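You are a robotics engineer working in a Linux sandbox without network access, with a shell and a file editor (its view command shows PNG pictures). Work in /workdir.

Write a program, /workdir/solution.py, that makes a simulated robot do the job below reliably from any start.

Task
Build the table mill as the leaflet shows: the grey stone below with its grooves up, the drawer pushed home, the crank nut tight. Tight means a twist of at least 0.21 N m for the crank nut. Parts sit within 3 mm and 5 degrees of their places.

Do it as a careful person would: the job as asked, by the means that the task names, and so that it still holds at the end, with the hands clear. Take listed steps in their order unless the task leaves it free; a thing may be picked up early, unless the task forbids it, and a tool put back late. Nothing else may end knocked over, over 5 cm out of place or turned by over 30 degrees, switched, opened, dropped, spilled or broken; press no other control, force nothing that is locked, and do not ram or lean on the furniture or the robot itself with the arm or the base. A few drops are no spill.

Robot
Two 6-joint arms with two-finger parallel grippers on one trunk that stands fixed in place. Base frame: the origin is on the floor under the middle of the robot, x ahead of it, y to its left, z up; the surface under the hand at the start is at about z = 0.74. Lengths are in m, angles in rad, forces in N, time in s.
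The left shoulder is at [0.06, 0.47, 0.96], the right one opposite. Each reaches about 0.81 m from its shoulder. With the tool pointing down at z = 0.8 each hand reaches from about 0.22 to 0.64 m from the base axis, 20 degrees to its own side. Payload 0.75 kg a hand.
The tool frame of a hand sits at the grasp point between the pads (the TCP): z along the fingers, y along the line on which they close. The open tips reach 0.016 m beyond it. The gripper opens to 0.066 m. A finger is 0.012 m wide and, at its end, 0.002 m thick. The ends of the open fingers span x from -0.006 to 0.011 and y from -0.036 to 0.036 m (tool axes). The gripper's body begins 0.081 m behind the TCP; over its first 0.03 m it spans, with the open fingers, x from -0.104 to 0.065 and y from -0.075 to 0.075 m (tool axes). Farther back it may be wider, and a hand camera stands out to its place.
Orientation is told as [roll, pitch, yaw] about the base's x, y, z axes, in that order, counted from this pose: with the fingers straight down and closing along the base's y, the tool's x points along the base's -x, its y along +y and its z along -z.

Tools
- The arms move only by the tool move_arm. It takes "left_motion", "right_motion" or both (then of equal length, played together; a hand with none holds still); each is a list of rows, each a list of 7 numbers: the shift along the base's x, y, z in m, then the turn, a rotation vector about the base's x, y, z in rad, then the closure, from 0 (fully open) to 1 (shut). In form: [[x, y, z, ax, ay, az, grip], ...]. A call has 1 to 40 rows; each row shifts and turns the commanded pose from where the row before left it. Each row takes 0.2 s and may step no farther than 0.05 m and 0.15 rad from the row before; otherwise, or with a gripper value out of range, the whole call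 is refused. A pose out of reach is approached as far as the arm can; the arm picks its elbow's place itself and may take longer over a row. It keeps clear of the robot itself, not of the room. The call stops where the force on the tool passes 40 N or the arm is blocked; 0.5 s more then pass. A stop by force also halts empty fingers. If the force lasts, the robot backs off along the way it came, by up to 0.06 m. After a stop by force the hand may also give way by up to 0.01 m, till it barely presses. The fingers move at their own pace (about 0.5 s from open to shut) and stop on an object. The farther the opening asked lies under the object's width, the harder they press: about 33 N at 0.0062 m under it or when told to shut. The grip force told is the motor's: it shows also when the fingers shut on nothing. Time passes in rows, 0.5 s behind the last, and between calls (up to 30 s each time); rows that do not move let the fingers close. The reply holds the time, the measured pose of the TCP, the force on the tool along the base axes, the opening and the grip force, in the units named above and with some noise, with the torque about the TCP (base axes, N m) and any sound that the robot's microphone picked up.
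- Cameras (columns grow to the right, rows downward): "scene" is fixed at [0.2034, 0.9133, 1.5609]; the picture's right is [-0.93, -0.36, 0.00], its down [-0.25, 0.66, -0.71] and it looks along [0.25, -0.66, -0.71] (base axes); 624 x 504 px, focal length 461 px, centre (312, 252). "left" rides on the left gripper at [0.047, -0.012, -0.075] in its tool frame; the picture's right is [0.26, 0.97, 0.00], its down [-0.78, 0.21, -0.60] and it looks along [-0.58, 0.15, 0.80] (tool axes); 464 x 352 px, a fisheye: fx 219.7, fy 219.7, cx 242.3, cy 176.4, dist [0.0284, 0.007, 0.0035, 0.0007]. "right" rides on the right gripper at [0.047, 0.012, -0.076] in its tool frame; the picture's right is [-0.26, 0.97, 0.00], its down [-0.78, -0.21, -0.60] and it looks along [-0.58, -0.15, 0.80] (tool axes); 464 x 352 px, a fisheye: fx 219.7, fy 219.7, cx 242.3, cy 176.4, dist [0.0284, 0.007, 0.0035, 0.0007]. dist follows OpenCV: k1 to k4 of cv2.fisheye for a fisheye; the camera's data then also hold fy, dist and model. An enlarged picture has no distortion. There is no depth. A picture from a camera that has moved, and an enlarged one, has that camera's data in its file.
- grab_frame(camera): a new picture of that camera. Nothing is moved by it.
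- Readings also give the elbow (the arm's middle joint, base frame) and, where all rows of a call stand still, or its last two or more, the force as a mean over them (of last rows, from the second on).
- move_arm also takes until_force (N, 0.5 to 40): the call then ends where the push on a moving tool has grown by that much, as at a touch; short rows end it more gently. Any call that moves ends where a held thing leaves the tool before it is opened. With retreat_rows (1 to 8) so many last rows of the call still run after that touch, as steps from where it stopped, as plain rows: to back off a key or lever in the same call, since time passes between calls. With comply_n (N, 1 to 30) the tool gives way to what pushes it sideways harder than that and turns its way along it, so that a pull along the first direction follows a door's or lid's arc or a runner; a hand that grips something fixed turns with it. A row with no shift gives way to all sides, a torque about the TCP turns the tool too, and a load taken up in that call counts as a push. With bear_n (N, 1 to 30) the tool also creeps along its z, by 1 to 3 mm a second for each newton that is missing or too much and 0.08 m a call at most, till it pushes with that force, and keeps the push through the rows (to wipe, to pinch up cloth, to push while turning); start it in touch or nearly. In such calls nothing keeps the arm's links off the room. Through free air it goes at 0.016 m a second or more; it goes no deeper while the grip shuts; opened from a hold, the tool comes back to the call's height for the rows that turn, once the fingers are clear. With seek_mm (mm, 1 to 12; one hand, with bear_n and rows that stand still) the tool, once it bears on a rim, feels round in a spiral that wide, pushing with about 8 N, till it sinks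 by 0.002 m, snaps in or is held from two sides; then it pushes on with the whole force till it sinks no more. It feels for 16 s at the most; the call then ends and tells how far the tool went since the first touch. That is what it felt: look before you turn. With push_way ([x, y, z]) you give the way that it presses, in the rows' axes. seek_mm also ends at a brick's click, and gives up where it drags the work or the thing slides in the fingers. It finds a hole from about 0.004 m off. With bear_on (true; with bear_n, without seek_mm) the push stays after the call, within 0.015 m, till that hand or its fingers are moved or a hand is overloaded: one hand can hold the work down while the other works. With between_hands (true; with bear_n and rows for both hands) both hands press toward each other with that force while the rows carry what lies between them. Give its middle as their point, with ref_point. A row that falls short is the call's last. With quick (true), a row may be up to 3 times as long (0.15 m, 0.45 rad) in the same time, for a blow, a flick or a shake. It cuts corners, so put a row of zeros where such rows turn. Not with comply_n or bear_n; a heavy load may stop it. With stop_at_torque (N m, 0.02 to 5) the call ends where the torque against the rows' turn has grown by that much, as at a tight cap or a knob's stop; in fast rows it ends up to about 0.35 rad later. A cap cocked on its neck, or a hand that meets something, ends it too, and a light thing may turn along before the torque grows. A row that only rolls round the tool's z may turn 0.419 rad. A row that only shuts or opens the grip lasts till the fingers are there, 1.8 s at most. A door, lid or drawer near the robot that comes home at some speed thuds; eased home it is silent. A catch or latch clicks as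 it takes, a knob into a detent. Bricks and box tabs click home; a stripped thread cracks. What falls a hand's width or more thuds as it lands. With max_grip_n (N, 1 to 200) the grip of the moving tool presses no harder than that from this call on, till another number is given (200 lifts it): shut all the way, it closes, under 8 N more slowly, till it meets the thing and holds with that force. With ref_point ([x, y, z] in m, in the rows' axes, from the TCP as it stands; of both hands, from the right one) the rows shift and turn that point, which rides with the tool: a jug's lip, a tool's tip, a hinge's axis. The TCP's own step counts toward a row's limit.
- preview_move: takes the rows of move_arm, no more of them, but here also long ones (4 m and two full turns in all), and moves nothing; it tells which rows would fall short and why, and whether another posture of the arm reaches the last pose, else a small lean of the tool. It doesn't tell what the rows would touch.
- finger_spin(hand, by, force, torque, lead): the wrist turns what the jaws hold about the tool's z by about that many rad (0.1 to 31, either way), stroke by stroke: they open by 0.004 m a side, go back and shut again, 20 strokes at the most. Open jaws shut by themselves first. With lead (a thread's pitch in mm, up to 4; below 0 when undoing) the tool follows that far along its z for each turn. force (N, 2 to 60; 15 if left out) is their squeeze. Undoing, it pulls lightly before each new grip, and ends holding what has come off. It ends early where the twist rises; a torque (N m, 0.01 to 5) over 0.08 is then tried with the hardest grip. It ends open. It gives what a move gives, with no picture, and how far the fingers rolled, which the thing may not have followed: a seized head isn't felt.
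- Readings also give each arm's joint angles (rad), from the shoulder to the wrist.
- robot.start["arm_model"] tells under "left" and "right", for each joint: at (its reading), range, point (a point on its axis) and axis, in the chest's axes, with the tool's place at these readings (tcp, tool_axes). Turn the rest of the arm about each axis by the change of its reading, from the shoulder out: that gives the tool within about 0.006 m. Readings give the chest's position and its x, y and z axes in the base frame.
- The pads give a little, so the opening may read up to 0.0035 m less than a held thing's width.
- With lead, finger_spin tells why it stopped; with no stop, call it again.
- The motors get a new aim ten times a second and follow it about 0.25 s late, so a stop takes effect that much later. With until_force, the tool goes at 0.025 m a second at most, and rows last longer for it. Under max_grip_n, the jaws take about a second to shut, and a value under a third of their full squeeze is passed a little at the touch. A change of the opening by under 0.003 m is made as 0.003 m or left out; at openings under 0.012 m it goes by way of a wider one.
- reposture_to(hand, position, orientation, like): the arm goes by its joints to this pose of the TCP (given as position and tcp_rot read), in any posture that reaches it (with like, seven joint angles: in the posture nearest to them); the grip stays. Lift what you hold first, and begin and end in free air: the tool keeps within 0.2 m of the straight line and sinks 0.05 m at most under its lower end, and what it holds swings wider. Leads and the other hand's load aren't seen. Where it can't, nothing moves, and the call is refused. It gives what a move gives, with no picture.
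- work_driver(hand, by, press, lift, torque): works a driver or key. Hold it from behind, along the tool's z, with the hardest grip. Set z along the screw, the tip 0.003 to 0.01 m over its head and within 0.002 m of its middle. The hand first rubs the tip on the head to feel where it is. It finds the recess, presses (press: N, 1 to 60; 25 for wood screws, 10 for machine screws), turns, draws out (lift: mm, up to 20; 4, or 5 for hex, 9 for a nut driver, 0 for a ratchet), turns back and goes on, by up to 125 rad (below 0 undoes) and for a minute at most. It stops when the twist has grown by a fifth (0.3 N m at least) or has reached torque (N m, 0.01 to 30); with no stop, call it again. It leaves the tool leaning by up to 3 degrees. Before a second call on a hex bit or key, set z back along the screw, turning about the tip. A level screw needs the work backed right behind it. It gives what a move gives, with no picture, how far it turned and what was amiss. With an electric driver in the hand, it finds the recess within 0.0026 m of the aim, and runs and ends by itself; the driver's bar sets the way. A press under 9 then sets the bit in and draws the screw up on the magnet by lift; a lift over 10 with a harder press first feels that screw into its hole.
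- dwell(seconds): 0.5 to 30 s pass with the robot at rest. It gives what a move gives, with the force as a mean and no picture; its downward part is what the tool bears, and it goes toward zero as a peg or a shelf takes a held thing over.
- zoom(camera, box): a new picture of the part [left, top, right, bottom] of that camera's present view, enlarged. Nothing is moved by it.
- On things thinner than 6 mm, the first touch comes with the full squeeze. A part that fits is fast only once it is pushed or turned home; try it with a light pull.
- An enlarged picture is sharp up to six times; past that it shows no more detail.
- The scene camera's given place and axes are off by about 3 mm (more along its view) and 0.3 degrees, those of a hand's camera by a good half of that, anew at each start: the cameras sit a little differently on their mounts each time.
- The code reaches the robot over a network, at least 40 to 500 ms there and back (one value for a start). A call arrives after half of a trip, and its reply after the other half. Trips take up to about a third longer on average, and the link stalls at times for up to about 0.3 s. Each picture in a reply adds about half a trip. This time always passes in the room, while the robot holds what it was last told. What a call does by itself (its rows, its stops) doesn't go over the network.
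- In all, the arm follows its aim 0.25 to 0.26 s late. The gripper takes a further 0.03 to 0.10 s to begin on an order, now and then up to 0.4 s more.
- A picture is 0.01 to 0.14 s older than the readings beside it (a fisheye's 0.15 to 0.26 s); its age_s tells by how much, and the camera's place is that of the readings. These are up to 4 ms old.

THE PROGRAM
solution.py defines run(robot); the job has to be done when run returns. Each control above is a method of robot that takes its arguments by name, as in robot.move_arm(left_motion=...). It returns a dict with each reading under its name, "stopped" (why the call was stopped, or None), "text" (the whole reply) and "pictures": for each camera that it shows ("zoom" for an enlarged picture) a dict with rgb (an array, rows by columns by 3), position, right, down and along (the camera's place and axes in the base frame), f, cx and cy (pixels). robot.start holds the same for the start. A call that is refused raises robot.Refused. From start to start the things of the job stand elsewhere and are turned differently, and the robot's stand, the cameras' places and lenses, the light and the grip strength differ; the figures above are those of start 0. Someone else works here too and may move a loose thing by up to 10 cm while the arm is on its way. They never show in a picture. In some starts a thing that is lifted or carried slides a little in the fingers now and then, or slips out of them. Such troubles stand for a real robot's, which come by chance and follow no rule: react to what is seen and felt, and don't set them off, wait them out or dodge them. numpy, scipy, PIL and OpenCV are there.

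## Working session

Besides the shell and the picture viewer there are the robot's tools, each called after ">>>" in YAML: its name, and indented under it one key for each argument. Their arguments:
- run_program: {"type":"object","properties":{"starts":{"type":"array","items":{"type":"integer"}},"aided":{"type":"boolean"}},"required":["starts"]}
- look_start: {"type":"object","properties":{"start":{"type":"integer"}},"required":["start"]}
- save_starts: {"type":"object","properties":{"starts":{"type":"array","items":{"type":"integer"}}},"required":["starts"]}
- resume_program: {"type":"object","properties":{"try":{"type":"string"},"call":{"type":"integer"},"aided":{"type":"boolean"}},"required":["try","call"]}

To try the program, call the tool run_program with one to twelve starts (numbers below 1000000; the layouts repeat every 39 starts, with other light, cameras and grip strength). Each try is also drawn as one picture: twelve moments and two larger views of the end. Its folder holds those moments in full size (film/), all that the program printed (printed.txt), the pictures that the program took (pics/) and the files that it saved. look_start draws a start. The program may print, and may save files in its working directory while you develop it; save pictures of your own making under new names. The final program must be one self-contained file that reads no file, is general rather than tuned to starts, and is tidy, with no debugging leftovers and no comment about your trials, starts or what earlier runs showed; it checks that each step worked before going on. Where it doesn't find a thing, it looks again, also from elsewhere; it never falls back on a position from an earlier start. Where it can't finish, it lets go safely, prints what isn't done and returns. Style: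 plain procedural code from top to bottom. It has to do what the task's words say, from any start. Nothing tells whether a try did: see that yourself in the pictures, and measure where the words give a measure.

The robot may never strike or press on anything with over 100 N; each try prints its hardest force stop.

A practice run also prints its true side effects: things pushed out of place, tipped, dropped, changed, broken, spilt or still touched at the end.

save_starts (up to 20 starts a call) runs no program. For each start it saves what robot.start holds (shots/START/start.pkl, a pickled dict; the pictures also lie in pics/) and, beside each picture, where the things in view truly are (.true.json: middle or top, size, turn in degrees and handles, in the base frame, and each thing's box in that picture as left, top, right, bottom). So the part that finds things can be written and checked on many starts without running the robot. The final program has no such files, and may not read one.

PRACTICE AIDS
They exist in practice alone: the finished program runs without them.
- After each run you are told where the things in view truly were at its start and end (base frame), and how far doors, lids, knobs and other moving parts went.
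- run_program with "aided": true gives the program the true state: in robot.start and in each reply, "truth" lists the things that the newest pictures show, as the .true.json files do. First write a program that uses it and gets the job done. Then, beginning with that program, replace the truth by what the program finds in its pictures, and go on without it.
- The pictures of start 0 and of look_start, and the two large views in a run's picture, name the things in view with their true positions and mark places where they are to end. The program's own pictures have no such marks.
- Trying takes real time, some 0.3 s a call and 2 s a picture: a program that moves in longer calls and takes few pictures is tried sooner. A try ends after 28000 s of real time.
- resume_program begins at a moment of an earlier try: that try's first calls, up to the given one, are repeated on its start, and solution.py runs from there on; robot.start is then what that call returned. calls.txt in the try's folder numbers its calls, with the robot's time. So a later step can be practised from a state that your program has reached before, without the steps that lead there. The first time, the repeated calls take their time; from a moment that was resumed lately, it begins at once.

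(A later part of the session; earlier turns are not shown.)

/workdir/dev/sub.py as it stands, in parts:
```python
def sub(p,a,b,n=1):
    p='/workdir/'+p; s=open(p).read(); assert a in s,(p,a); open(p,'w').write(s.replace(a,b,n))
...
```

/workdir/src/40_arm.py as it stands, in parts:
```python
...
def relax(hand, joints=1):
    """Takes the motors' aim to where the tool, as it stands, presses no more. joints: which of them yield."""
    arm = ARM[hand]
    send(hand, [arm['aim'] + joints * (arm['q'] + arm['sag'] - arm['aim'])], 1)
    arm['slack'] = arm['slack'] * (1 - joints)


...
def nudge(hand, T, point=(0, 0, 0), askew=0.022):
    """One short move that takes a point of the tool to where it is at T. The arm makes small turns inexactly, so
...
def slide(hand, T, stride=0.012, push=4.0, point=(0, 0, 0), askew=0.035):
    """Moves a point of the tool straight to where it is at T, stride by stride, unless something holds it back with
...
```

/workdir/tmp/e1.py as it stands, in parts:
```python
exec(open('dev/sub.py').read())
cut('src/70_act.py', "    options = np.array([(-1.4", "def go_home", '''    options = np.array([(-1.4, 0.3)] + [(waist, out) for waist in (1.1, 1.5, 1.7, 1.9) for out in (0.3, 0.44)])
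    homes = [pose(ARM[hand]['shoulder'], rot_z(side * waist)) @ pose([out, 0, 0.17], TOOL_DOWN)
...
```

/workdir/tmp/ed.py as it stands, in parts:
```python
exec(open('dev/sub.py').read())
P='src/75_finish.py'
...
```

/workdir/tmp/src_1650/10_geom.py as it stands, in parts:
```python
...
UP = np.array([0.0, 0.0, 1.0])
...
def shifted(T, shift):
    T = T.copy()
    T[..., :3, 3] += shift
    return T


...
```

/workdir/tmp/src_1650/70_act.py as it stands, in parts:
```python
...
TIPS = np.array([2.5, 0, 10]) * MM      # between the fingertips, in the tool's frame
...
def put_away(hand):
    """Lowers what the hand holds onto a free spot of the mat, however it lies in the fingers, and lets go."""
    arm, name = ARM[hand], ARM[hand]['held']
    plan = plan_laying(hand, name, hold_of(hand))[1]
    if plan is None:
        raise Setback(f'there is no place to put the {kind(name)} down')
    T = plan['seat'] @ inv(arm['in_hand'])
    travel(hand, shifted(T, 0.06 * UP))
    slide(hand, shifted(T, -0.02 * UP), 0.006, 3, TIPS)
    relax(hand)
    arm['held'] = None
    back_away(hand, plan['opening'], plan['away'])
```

```bash
cd /workdir; sed -n 100,145p runs/051_start71/log.txt | cut -c1-220; echo; grep -n "^left" runs/051_start71/joints.txt | awk '$2!="None"' | tail -42 | awk '{printf "%s %s q1=%s q2=%s a1=%s a2=%s F=%s %s %s\n",$1,$2,$4,$5,$10,$11,$21,$22,$23}'; grep -n -A8 "put_away" runs/051_start0/log.txt | cut -c1-200
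```

```text
[88 159 46]   settle (0) left [0.1 1.2 -6.2 3.2 8 4.3]
[90 164 46]   slide (2) left left -1.0 [1.6 1.1 1.1 5 1.9 11.8] [-1.1 -0.8 2.5]
[91 164 46]   calibrate left True score 0.66/582 [0.5 0 0 0 -1.8 0.4] r [0.3 0.6 -0.4 1.5 -4.9 0.6]
[91 164 46]   measure crank True score 0.61 l:0.61/287 moved [-0.1 0.1 -0.1 0.9 1 1]
[91 164 46]   settle (0) left [0.9 0.9 -0.8 6.7 4.6 12.8]
[94 168 47]   slide (3) left left -0.3 [0.2 -0.9 0.3 5.5 0.8 15.1] [-0.2 -1.6 2.7]
[94 168 47]   settle (0) left [0.2 -0.9 0.3 5.5 0.8 15.1]
[95 169 47]   set_opening (1) left 0.0 -> 15.1
[99 175 47]   slide (4) left left -0.6 [-0.8 0.6 -0.6 -29 -20.5 -9.5] [0.1 0.2 -5.8]
[100 175 47]   calibrate left True score 0.71/514 [-0.8 0.4 -0.7 1.3 -1.6 -0.4] r [-0.5 0.5 -0.8 1.8 -3.4 -0.1]
[101 175 48]   measure crank True score 0.60 l:0.55/300 s:0.64/294 moved [-0.6 0.1 1.3 2.2 -14.4 -4.6]
[101 175 48]  > put_away left
[102 183 49]   travel (1) left [-0.1 2.7 -2.3 1.4 5.5 -5]
[116 201 49]   REPLY stopped in row 3 (left hand): the force on the tool passed its limit at 40 N (the readings are from after the stop); the commanded pose is now the measured one ['stopped in row 3 (left hand): the for
[116 201 49]   ! Setback the left arm stopped in row 3 (left hand): the force on the tool passed its limit at 40 N (the readings are from after the stop)
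[116 201 49]  ! Setback the left arm stopped in row 3 (left hand): the force on the tool passed its limit at 40 N (the readings are from after the stop)
[116 201 49] PRINT Trying anew: the left arm stopped in row 3 (left hand): the force on the tool passed its limit at 40 N (the readings are from after the stop).
[116 201 49] > take_stock
[119 205 49]  slide (3) left left 0.0 [-1 -0.5 0 -8.4 -14.4 -7.5] [0.4 1.6 -7.1]
[122 209 49]  slide (3) left left 0.2 [-0.3 -0.2 0.2 -4.6 0 -2.9] [0.1 1.9 -6.2]
[123 212 49]  travel (1) right [-1.4 -1.5 -5.4 -9.7 3.1 -0.6]
[124 212 49]  check_base 0.71/695 [0.1 0 0.3]
[126 212 49]  calibrate left True score 0.69/251 [2.1 -1.4 1 0.9 -5.7 3.1] r [1.2 -0.9 1 1 -5.2 2.8]
[127 212 51]  measure crank True score 0.60 l:0.58/300 s:0.63/300 moved [-0.3 -2.2 9.8 -10.5 -3.3 50.8]
[135 212 51]  measure drawer True score 0.80 s:0.79/224 s:0.81/190 s:0.79/165 s:0.79/234 moved [0.5 -1.7 -0.9 -12.8 -1.6 4.1]
[135 212 51]  OFF drawer [0.3 -1.9 -1 -10.6 -5.1] yaw -0.6 free
[135 212 51]  measure bed True score 0.73 s:0.71/172 s:0.74/233 s:0.72/290 s:0.73/253 moved [-0.2 0.3 0.3 0.1 1 0]
[135 212 51]  measure spindle True score 0.71 s:0.68/36 s:0.74/30 moved [0.2 -0.1 0 1.5 -0.7 0]
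[135 212 51]  measure rynd True score 0.76 s:0.75/160 s:0.76/137 moved [0.1 0 0 1.2 -1.3 0]
[135 212 51]  measure case True score 0.75 s:0.75/300 s:0.76/300 moved [-0.2 0.2 0.2 0 1.1 -0.6]
[135 212 51]  measure damsel True score 0.56 s:0.56/58 s:0.56/79 s:0.56/99 s:0.54/87 moved [0 0.1 0 1.5 1.2 0]
[135 212 52]  measure hopper True score 0.74 s:0.74/300 s:0.77/300 s:0.73/300 s:0.74/300 moved [-0.4 1.3 0.7 0.7 -0.9 0.8]
[135 212 52]  measure nut True score 0.72 s:0.76/75 s:0.75/65 s:0.68/57 s:0.58/43 moved [0 -0.1 -0.1 -3.5 -1.2 -5.6]
[135 212 52] > put_away left
[136 220 52]  travel (1) left [-1.2 2.2 -0.1 2.5 -6.4 2.5]
[147 234 52]  slide (11) left left 19.1 [-2.1 0.7 -19.1 20.7 6.6 5] [-5.8 0.1 32.1]
[148 235 52]  relax (1) left [-1.3 -0.3 2.7]
[149 236 52]  set_opening (1) left 26.0 -> 26.0
[151 238 52]  slide (2) left left 0.5 [-0.2 -0.3 0.5 -4.1 -8.7 1.3] [2.9 -0.6 -4.3]
[153 241 52]  slide (2) left left -0.2 [-0.4 -1.6 -0.2 -10.2 -8 -6.6] [2.2 0.5 -3.7]
[153 241 52] > push_drawer left 0.07473589118051871
[154 249 53]  travel (1) left [-0.3 0.2 0.4 -2.1 -0.6 0.5]
[155 249 53]  calibrate left True score 0.54/700 [4.4 3.4 0.1 5.9 -21.5 11.3] r [0.8 3.2 -1 7.6 -9.9 3.1]
[156 252 53]  settle (1) left [0.5 0 0.5 4 4.5 -4.5]
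[158 254 53]  slide (2) left left -0.4 [-0.5 0.6 0.5 12.5 -3.2 -3.2] [-1.6 2.5 2.2]
[167 265 53]  slide (9) left left -0.6 [-0.6 0.7 -0.5 10 -9.3 -6] [-3.4 4.6 2.5]

37:left drawer q1=0.5643 q2=1.621 a1=0.5589 a2=1.6178 F=1.0 -0.8 1.9
38:left drawer q1=0.5766 q2=1.6231 a1=0.5718 a2=1.6143 F=-1.9 2.5 2.1
39:left drawer q1=0.5862 q2=1.6224 a1=0.5818 a2=1.6164 F=0.0 -1.8 2.4
40:left drawer q1=0.5879 q2=1.6229 a1=0.5818 a2=1.6164 F=-1.0 0.4 2.7
54:left crank q1=0.5126 q2=1.7588 a1=0.483 a2=1.7444 F=-1.4 -0.5 -6.7
55:left crank q1=0.4934 q2=1.7429 a1=0.4627 a2=1.7293 F=0.8 0.4 -6.7
56:left crank q1=0.4656 q2=1.7428 a1=0.4343 a2=1.7324 F=2.9 0.3 -6.4
57:left crank q1=0.4464 q2=1.727 a1=0.4159 a2=1.7145 F=0.1 0.2 -5.8
58:left crank q1=0.14 q2=2.1539 a1=0.1254 a2=2.1467 F=3.9 -0.7 -4.2
59:left crank q1=0.1459 q2=2.1754 a1=0.1489 a2=2.1701 F=0.4 -0.3 1.9
60:left crank q1=0.1679 q2=2.1752 a1=0.1686 a2=2.1619 F=-6.1 1.4 -0.4
61:left crank q1=0.1865 q2=2.1731 a1=0.1871 a2=2.1606 F=-5.1 0.7 0.2
62:left crank q1=0.1952 q2=2.1869 a1=0.1977 a2=2.1825 F=0.2 -1.2 1.1
63:left crank q1=0.2155 q2=2.1866 a1=0.2168 a2=2.1732 F=-3.9 -0.8 0.0
64:left crank q1=0.2294 q2=2.1977 a1=0.2298 a2=2.194 F=0.9 -2.2 2.2
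65:left crank q1=0.2476 q2=2.1984 a1=0.2494 a2=2.1887 F=-0.9 -0.5 0.7
66:left crank q1=0.2666 q2=2.1977 a1=0.2678 a2=2.1851 F=-2.7 -1.0 0.7
67:left crank q1=0.276 q2=2.2148 a1=0.2804 a2=2.2075 F=1.5 0.5 0.8
68:left crank q1=0.2952 q2=2.2054 a1=0.3067 a2=2.1852 F=-7.8 0.3 6.7
69:left crank q1=0.3045 q2=2.1987 a1=0.3272 a2=2.183 F=-10.0 1.2 21.9
70:left crank q1=0.3153 q2=2.2091 a1=0.3389 a2=2.2084 F=-2.8 0.1 21.5
71:left crank q1=0.3401 q2=2.1905 a1=0.3649 a2=2.1826 F=-7.4 0.9 20.2
72:left crank q1=0.3398 q2=2.1932 a1=0.3398 a2=2.1932 F=-0.8 -0.4 3.7
73:left crank q1=0.3181 q2=2.1816 a1=0.3038 a2=2.1713 F=-0.3 0.3 -6.8
74:left crank q1=0.2886 q2=2.169 a1=0.273 a2=2.161 F=0.0 0.4 -6.6
75:left crank q1=0.2795 q2=2.1691 a1=0.2632 a2=2.161 F=0.4 1.6 -7.1
76:left crank q1=0.2479 q2=2.1643 a1=0.2311 a2=2.1538 F=-0.4 1.3 -7.1
77:left crank q1=0.2183 q2=2.1527 a1=0.201 a2=2.1439 F=0.8 0.5 -6.0
78:left crank q1=0.2137 q2=2.1538 a1=0.1966 a2=2.1438 F=0.1 1.9 -6.2
80:left crank q1=0.15 q2=2.1989 a1=0.1224 a2=2.207 F=6.5 -1.4 -4.6
81:left crank q1=0.1595 q2=2.221 a1=0.1497 a2=2.2278 F=1.1 -0.7 1.6
82:left crank q1=0.1773 q2=2.2221 a1=0.1697 a2=2.2256 F=-0.4 -1.3 0.9
83:left crank q1=0.1991 q2=2.2223 a1=0.1898 a2=2.2196 F=-3.0 -0.5 0.4
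84:left crank q1=0.2182 q2=2.2222 a1=0.2091 a2=2.2192 F=-4.3 -0.5 0.3
85:left crank q1=0.231 q2=2.2333 a1=0.2214 a2=2.2424 F=2.4 -0.5 1.1
86:left crank q1=0.2499 q2=2.2348 a1=0.241 a2=2.2363 F=-2.2 -1.0 0.0
87:left crank q1=0.2663 q2=2.2354 a1=0.2607 a2=2.2351 F=-1.0 -0.2 1.8
88:left crank q1=0.2803 q2=2.2515 a1=0.2747 a2=2.2567 F=1.0 -0.8 1.1
89:left crank q1=0.3119 q2=2.2377 a1=0.3026 a2=2.2314 F=-5.0 -0.5 1.4
90:left crank q1=0.3207 q2=2.2321 a1=0.3249 a2=2.227 F=-8.6 -0.7 15.9
91:left crank q1=0.3191 q2=2.237 a1=0.3392 a2=2.2486 F=-5.8 0.1 32.1
92:left crank q1=0.3172 q2=2.2384 a1=0.3025 a2=2.2401 F=-1.3 -0.3 2.7
```

```bash
cd /workdir; cp -r src tmp/src_1915; python3 - <<'E'
exec(open('dev/sub.py').read())
sub('src/70_act.py', """    slide(hand, shifted(T, -0.02 * UP), 0.006, 3, TIPS)
    relax(hand)
""", """    slide(hand, shifted(T, 0.045 * UP), 0.008, point=TIPS)
    pushes = [arm['wrench'][2]]
    for height in np.arange(0.042, -0.012, -0.003):
        if pushes[-1] < np.median(pushes) + 4:
            nudge(hand, shifted(T, height * UP), TIPS, 0.1)
            pushes.append(arm['wrench'][2])
    relax(hand)
""")
E
./build.sh; cat src/50_look.py; cat src/20_models.py | head -140
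```

```text
# ---------------------------------------------------------------- looking

FIXTURES = ('base', 'mat', 'rack', 'block')


def kind(name):
    return name.rstrip('1234')


def bodies_of(names):
    return [(MESH[kind(name)], PLACE[name]) for name in names]


def all_but(*names):
    return bodies_of(name for name in PLACE if name not in names)


def holder(name):
    return next((hand for hand, arm in ARM.items() if arm['held'] == name), None)


def loose():
    return [name for name in STEPS if name in PLACE and name not in RIG['mounted'] and not holder(name)]


def forget(name):
    RIG['lost'][name] = PLACE.pop(name)


def middle(name):
    return apply(PLACE[name], MESH[kind(name)]['centre'])


def robot_in_view(camera):
    """The robot's bodies that can hide something from that camera."""
    found = [(PEDESTAL, pose(arm['shoulder'])) for arm in ARM.values()]
    for hand, arm in ARM.items():
        found += hand_bodies(tool_pose(hand), arm['width'], False) if hand == camera else arm_bodies(hand)
    return found


def lens_of(camera):
    """A stand-in for the picture that the camera would take now."""
    if camera == 'scene':
        return RIG['scene']
    return dict(ARM[camera]['lens'], T=tool_pose(camera) @ ARM[camera]['mount'])


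def snap(camera, target=None, radius=0.0):
    """A new picture, enlarged round the target if one is given. None if the target is out of view."""
    if target is None:
        pic = picture(RIG['robot'].grab_frame(camera=camera)['pictures'][camera])
    else:
        lens = lens_of(camera)
        size = np.array(lens['valid'].shape[::-1])
        if not in_view(lens, target):
            return None
        u = project(lens, target)
        half = np.maximum(radius / norm(target - lens['T'][:3, 3]) * lens['f'] * size / size[1], size / 12)
        frame = np.r_[np.maximum(u - half, 0), np.minimum(u + half, size)]
        pic = picture(RIG['robot'].zoom(camera=camera, box=frame.tolist())['pictures']['zoom'])
    if camera != 'scene':
        take_reading(camera, pic['T'] @ inv(ARM[camera]['told_mount']))
    pic.update(T=lens_of(camera)['T'], camera=camera, robot=robot_in_view(camera))
    return pic


def calibrate(pic, unsure=()):
    """Finds from the things at rest where a hand's camera truly was, and so the errors of its arm."""
    hand, arm = pic['camera'], ARM[pic['camera']]
    unsure = [name for name in PLACE if name in unsure or holder(name)]
    T = tool_pose(hand)
    at = T[:3, 3]
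    J = np.c_[jacobian(hand, arm['q'] + arm['error'][:6], at - arm['error'][6:9]), np.eye(6, 3),
              np.r_[T[:3, :3], np.zeros((3, 3))], np.eye(6)]
    C = J @ arm['doubt'] @ J.T
    prior = np.linalg.cholesky(C)
    fit = align([pic], all_but(*unsure), bodies_of(unsure), at, prior, enough=0.42)
    if fit['score'] < 0.25 or fit['support'] < 20:
        return False
    gain, info = arm['doubt'] @ J.T, fit['info'] / 3
    arm['error'] = arm['error'] - gain @ np.linalg.solve(C, prior @ fit['z'])
    arm['doubt'] = arm['doubt'] - gain @ np.linalg.solve(np.eye(6) + info @ C, info) @ gain.T
    arm['doubt'] = (arm['doubt'] + arm['doubt'].T) / 2
    carry_along(hand)
    pic.update(T=lens_of(hand)['T'], robot=robot_in_view(hand))
    return True


def calibrate_mount(hand, shots):
    """Finds from the fingertips how the camera sits on the hand. shots: pairs of picture and opening."""
    mount = ARM[hand]['mount']
    for width in sorted({round(w, 3) for _, w in shots}, reverse=True):
        pics = [dict(pic, T=mount, robot=[]) for pic, w in shots if round(w, 3) == width]
        tips = hand_bodies(np.eye(4), width)[0:4:2]
        fit = align(pics, tips, [], mount[:3, 3], spread_of(1.8 * MM, 0.003))
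        if fit['score'] > 0.3:
            mount = inv(fit['motion']) @ mount
    ARM[hand]['mount'] = mount


def share_seen(camera, name):
    """How much of the thing nothing hides from that camera."""
    lens = lens_of(camera)
    points = apply(PLACE[name], dots(MESH[kind(name)], 6 * MM))
    covered = hidden(lens['T'][:3, 3], points, all_but(name) + robot_in_view(camera))
    return np.mean(~covered & in_view(lens, points))


def views(name, hand, cameras=()):
    """Pictures of a thing from the hand at work, if any, and, enlarged, from those other cameras that see it."""
    pics = []
    if hand:
        pics.append(snap(hand))
        calibrate(pics[0], [name])
    for camera in cameras:
        if share_seen(camera, name) > 0.15:
            pic = snap(camera, middle(name), MESH[kind(name)]['radius'] + 0.045)
            if pic and (camera == 'scene' or calibrate(pic, [name])):
                pics.append(pic)
    return pics


def check_base():
    """Sees how far the base, with what is on it, has slid. Returns whether it was made out."""
    names = ['base'] + RIG['mounted']
    pic = snap('scene', apply(PLACE['base'], [-0.02, -0.03, 0.05]), 0.16)
    for widen in (1, 4, 12):
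        fit = align([pic], bodies_of(names), all_but(*names), PLACE['base'][:3, 3],
                    widen * spread_of([3 * MM, 3 * MM, 0], [0, 0, 0.015]), enough=0.5)
        if fit['score'] > 0.45 and fit['count'] > 150:
            PLACE.update({name: fit['motion'] @ PLACE[name] for name in names})
            return True
    return False


def fitted(name, T, pics, prior, centre, enough):
    """The thing's best pose near T, and how well the pictures bear it out."""
    fit = align(pics, [(MESH[kind(name)], T)], all_but(name), centre, prior, enough)
    return fit['score'] * min(fit['count'] / 30, 1), fit['motion'] @ T


def facing(name, T, pics):
    """The pose T; for the drawer, which looks alike from both ends, turned round if its knob is seen so."""
    def knob_seen(X):
        fit = refine(pics, [(MESH['knob'], X)], all_but('drawer') + [(MESH['drawer'], X)], X[:3, 3],
                     spread_of(0.3 * MM, 0), np.zeros(6), (1.2,))
        return fit['support'] - 0.25 * fit['count']

    turned, margin = T @ pose([13.6 * MM, 0, 0], HALF_TURN), 8 if holder(name) else 2
    return turned if name == 'drawer' and knob_seen(turned) > knob_seen(T) + margin else T


def measure(name, pics, prior, centre=None, enough=0.66, motions=()):
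    """Fits a thing to the pictures, and notes its new pose if it agrees with them. Where it agrees poorly, the fit
    is tried again farther afield, also after each of the motions; but only a held thing may turn up far away."""
    centre = middle(name) if centre is None else centre
    score, T = fitted(name, PLACE[name], pics, prior, centre, enough)
    if score < 0.5:
        far = max((fitted(name, motion @ PLACE[name], pics, 4 * prior, centre, 1) for motion in (np.eye(4), *motions)),
                  key=lambda f: f[0])
        way = norm(apply(far[1], MESH[kind(name)]['centre']) - middle(name))
        if far[0] > max(score + 0.06, 0.45) and (holder(name) or way < 0.014):
            score, T = far
    if score < 0.36:
        return False
    PLACE[name] = facing(name, T, pics) if len(pics) > 1 else T
    if holder(name):
        ARM[holder(name)]['in_hand'] = inv(tool_pose(holder(name))) @ PLACE[name]
    return True


def confirm(name, hand, cameras, prior):
    """Measures a thing that ought to be there; if those cameras don't make it out, with the others alone."""
    if not (measure(name, views(name, hand, cameras), prior)
            or measure(name, views(name, None, [OTHER[hand], 'scene']), prior)):
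        if not holder(name) and name not in RIG['mounted']:
            forget(name)
        raise Setback(f'the {kind(name)} is not where it should be')


# ---------------------------------------------------------------- the kit

TABLE_TOP = 0.740
MAT_TOP = 0.752
QUARTERS = [rot_z(k * np.pi / 2) for k in range(4)]
HALF_TURN = QUARTERS[2]
LEG_HOLES = [(68, -68), (68, 68), (-68, 68), (-68, -68)]
STUD = (0, -140)


def nut_solid():
    a = np.arange(36) * np.pi / 18
    lobes = 13.9 + 1.15 * np.cos(6 * a)
    rings = [(8.8, 0), (8.8, 6.7), (lobes, 6.7), (lobes, 17.8), (4.6, 17.8), (4.6, 0)]
    return skin([np.c_[r * np.cos(a), r * np.sin(a), a * 0 + z] for r, z in rings], 'brass', True)


def frame_solids():
    half = [box(-80, 80, 57, 79, 0, 12, 'maple'), box(26, 38, -57, 57, 0, 12, 'maple'),
            box(-26, 26, 26, 38, 0, 12, 'maple'), hole(68, 68, 12, 6), hole(-68, 68, 12, 6)]
    return half + [placed(s, HALF_TURN) for s in half]


KNOB = placed(lathe([(4.3, 25), (6, 31), (7, 37.5), (4.3, 38.8)], 'brass', 16), rot_y(-np.pi / 2), (0, 0, 17.8))
MESH = dict(
    base=mesh(box(-85, 85, -85, 85, 44, 60, 'oak'), box(-85, 85, -174.5, 85, 0, 8, 'oak'),
              box(-83, 83, 27.7, 83, 8, 44, 'oak'), box(-83, 83, -83, -27.7, 8, 44, 'oak'),
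              box(-31.7, 31.7, -171.3, -85, 8, 60, 'oak'), box(-155, -85, -40, 40, 0, 8, 'oak'),
              box(-154, -85, 27.5, 37, 8, 15.3, 'walnut', 3), box(-154, -85, -37, -27.5, 8, 15.3, 'walnut', 3),
              *[hole(x, y, 60, 5.5) for x, y in LEG_HOLES],
              *[placed(box(64, 76, -18, 18, 60, 68, 'walnut', 3), R) for R in QUARTERS],
              lathe([(13.5, 60), (13.5, 65), (11.4, 68), (7, 68), (5.3, 66), (5.3, 60)], 'brass', hollow=True),
              lathe([(14, 60), (14, 66)], 'brass', at=STUD), lathe([(4, 66), (4, 97), (2.8, 98)], 'steel', 16, STUD)),
    mat=mesh(box(-245, 105, -515, 425, -12, 0, 'mat')),
    rack=mesh(box(-17, 17, -92, 92, 0, 14, 'walnut')),
    block=mesh(box(-17, 17, -17, 17, 0, 24.6, 'oak')),
    drawer=mesh(skin([rectangle(-25.2, 38.8, -26, 26, z, inset) for z, inset in ((0, 0), (32, 0), (32, 4), (3, 4))],
                     'maple'), KNOB),
    knob=mesh(KNOB),
    bed=mesh(lathe([(50, 0), (50, 9), (50, 17.4), (50, 24), (14.2, 24), (14.2, 0)],
                   ['grey', 'iron'] + ['grey'] * 4, 40, hollow=True)),
    spindle=mesh(lathe([(3.5, 0), (5, 2), (5, 62), (3.5, 64)], 'steel', 16)),
    rynd=mesh(lathe([(24, 0), (24, 2), (16, 2), (16, 11), (13.5, 14), (5.5, 14), (5.5, 0)], 'iron', hollow=True)),
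    runner=mesh(lathe([(50, 0), (50, 11.2), (50, 21.6), (50, 30), (16.5, 30), (16.5, 0)],
                      ['cream', 'iron'] + ['cream'] * 4, 40, hollow=True)),
    case=mesh(lathe([(63, 0), (63, 74), (26, 74), (26, 64), (56, 64), (56, 0)], 'maple', 8, hollow=True),
              *[lathe([(63.8, z), (63.8, z + 5.5), (62, z + 5.5), (62, z)], 'brass', 8, hollow=True)
                for z in (14.5, 52.5)]),
    damsel=mesh(lathe([(9.4, 0), (9.4, 12), (6.8, 16), (6.8, 28.4), (8.9, 30), (8.9, 53), (7, 55)], 'brass', 16)),
    leg=mesh(lathe([(3, 0), (5, 3), (5, 15), (8.9, 15), (8.9, 24), (8.3, 26), (8.3, 104), (8.9, 106),
                    (8.9, 115), (5, 115), (5, 127), (3, 130)], 'walnut', 16)),
    frame=mesh(*frame_solids()),
    hopper=mesh(lathe([(22, 0), (25, 4), (25, 14), (32, 14), (32, 18), (29, 18), (48, 56), (48, 72), (44, 72),
                       (44, 56), (8, 7), (8, 0)], 'walnut', 4, hollow=True)),
    lid=mesh(box(-49, 49, -49, 49, 7.5, 11.6, 'maple'), box(-40, 40, -40, 40, 0, 7.5, 'maple'),
             lathe([(8.9, 11.6), (8.9, 28), (6, 31)], 'walnut', 16)),
    crank=mesh(lathe([(13, 0), (13, 14), (4.6, 14), (4.6, 0)], 'iron', hollow=True),
               box(10, 59, -6.6, 6.6, 0.5, 8, 'iron'),
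               prism([(-10, 7.5), (-37.6, 18.4), (-43.6, 0), (-37.6, -18.4), (-10, -7.5)], 0.5, 13.7, 'iron'),
               lathe([(7.8, 8), (7.8, 43), (5.3, 46)], 'red', 16, (53, 0))),
    nut=mesh(nut_solid()))

# The leaflet's order. For each part: its seat on the base (mm), and the heights over the seat (mm) at which it is
# free of everything and at which its fit begins. The drawer's seat is on its runners, the nut's on top of its thread.
STEPS = dict(drawer=((-127, 0, 8), 8, 8), bed=((0, 0, 60), 8, 8), spindle=((0, 0, 44), 40, 24),
             rynd=((0, 0, 84), 24, 24), runner=((0, 0, 86), 22, 12), case=((0, 0, 60), 64, 8),
             damsel=((0, 0, 98), 36, 10),
             **{f'leg{k + 1}': ((x, y, 45), 15, 15) for k, (x, y) in enumerate(LEG_HOLES)},
             frame=((0, 0, 160), 15, 15), hopper=((0, 0, 158), 17, 14), crank=((*STUD, 66), 32, 32),
             lid=((0, 0, 223), 8, 8), nut=((*STUD, 87.5), 10.5, 10.5))
DRAWER_HOME = (-58, 0, 8)
NUT_HOME = (*STUD, 80)

# What a part is slipped onto where that has some play: the things, and the height of their tips (mm).
BEARERS = dict(rynd=(['spindle'], 64), runner=(['rynd'], 14), damsel=(['spindle'], 64),
               frame=(['leg1', 'leg2', 'leg3', 'leg4'], 130))

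# For each kind of part: how far out its fit reaches (mm), and how far askew it may go in and be let go (rad).
FITS = dict(drawer=(30, 0.04), bed=(14, 0.04), spindle=(5, 0.025), rynd=(6, 0.04), runner=(16, 0.04), case=(60, 0.04),
            damsel=(9, 0.025), leg=(9, 0.018), frame=(96, 0.016), hopper=(25, 0.04), crank=(5, 0.03), lid=(40, 0.04),
            nut=(5, 0.04))
SLIM = ('spindle', 'damsel', 'leg')
HEAVY = ('bed', 'runner', 'case')

# In how many turns about its upright axis a part looks the same; ROUND stands for any.
ROUND = 24
FOLD = dict(drawer=1, bed=ROUND, spindle=ROUND, rynd=ROUND, runner=ROUND, case=8, damsel=ROUND, leg=ROUND, frame=2,
            hopper=4, lid=4, crank=1, nut=6)

# Where the fingers may pinch a part: the middle, the heading of the closing line in degrees (None: upright), the
# width, how far the tips reach past the middle, and a cost for the less firm holds.
PINCHES = dict(
    drawer=[((x, 0, 25), 90, 52, 6, 0.1) for x in (-14, 7, 28)]
    + [((x, y, 26), 90, 4, 6, 0.3) for x in (-5, 18) for y in (-24, 24)]
    + [((x, 0, 28), 0, 4, 5, 0.5) for x in (-23.2, 36.8)],
    bed=[((0, 32, 22), 90, 39, 11, 0)],
    spindle=[((0, 0, z), 90, 10, depth, cost) for z, depth, cost in ((54, 7, 0), (44, 7, 0.2), (50, 2, 1))],
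    rynd=[((0, 0, 10), 90, 32, 4.5, 0)],
    runner=[((0, 33, 28), 90, 36, 9, 0)],
    case=[((0, 44.5, 71), 90, 38, 8.5, 0)],
    damsel=[((0, 0, z), 90, 18, depth, cost)
            for z, depth, cost in ((47, 7, 0), (38, 7, 0.3), (7, 7, 0.5), (46, 4, 0.6), (45, 2, 1.3), (6, 3, 1.3))],
    leg=[((0, 0, z), 90, 17, 9, 0) for z in (35, 50, 65, 80, 95)] + [((0, 0, z), 90, 17, 4, 0.8) for z in (55, 75)],
    frame=[((x, 68, 7), 90, 22, 5, abs(x) / 100) for x in (-52, 0, 52)]
    + [((32, y, 7), 0, 12, 5, abs(y) / 150) for y in (-44, 0, 44)] + [((0, 32, 7), 90, 12, 5, 0)],
    hopper=[((x, 46, 65), 90, 4, 6, abs(x) / 50) for x in (-20, 0, 20)] + [((0, 0, 7), 90, 50, 6, 0.3)],
    lid=[((0, 0, 22), a, 18, 6, 0) for a in range(0, 90, 15)],
    crank=[((0, 0, 9), a, 26, 6, 0) for a in (60, 75, 90, 105, 120)] + [((-33, 0, 8), 90, 33, 5, 1.5)]
    + [((24, 0, 5), 90, 13, 3, 1.0)] + [((53, 0, 30), a, 16, 8, 1 + 2 * np.sin(a * DEG)) for a in range(0, 180, 15)],
    nut=[((0, 0, 13), 90, 26, 5, 0)])


# ---------------------------------------------------------------- the robot's shape

def finger_meshes(side):
    """A finger's end, whose edges are known exactly, and the rest of it."""
    flip = np.diag([1, side, 1])
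    joint = rectangle(-17.6, 16.8, 4.4, 21.8, -28)
    end = mesh(placed(skin([joint, rectangle(-1.6, 8.5, -0.1, 1, 16)], 'hand'), flip), grain=2)
    lengthwise = (end['V'][end['E']][:, :, 2] > -20 * MM).any(1)
    end.update({key: end[key][lengthwise] for key in ('E', 'sides', 'drawn')})
    rest = [rectangle(-22, 22, 6, 27, -85), rectangle(-28, 29, 6, 27, -56), rectangle(-24, 29, 5, 27, -43), joint]
    return end, mesh(placed(skin(rest, 'hand'), flip), grain=6)


FINGER = {side: finger_meshes(side) for side in (1, -1)}
PALM = mesh(prism([(-24, -76), (20, -76), (28, 0), (20, 76), (-24, 76), (-38, 0)], -105, -74, 'hand'),
            box(-36, 28, -28, 28, -225, -105, 'hand'),
            placed(prism([(-117, -122), (-76, -145), (-36, -137), (-36, -110), (-104, -89)], -26, 26, 'hand'),
                   rot_x(np.pi / 2)), grain=10)
CAMERA_MOUNT = mesh(box(22, 65, -24, 24, -88, -70, 'hand'), grain=7)
UPPER_LINK = mesh(box(-25, 25, -26, 26, 0, 255, 'hand'), box(-25, 85, -57, 57, 255, 325, 'hand'), grain=20)
FORE_LINK = mesh(box(-30, 32, -57, 57, -20, 55, 'hand'), box(-28, 30, -34, 34, 55, 322, 'hand'), grain=20)
PEDESTAL = mesh(lathe([(105, -220), (105, -60), (60, -60), (60, 40)], 'hand', 8), grain=20)
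```

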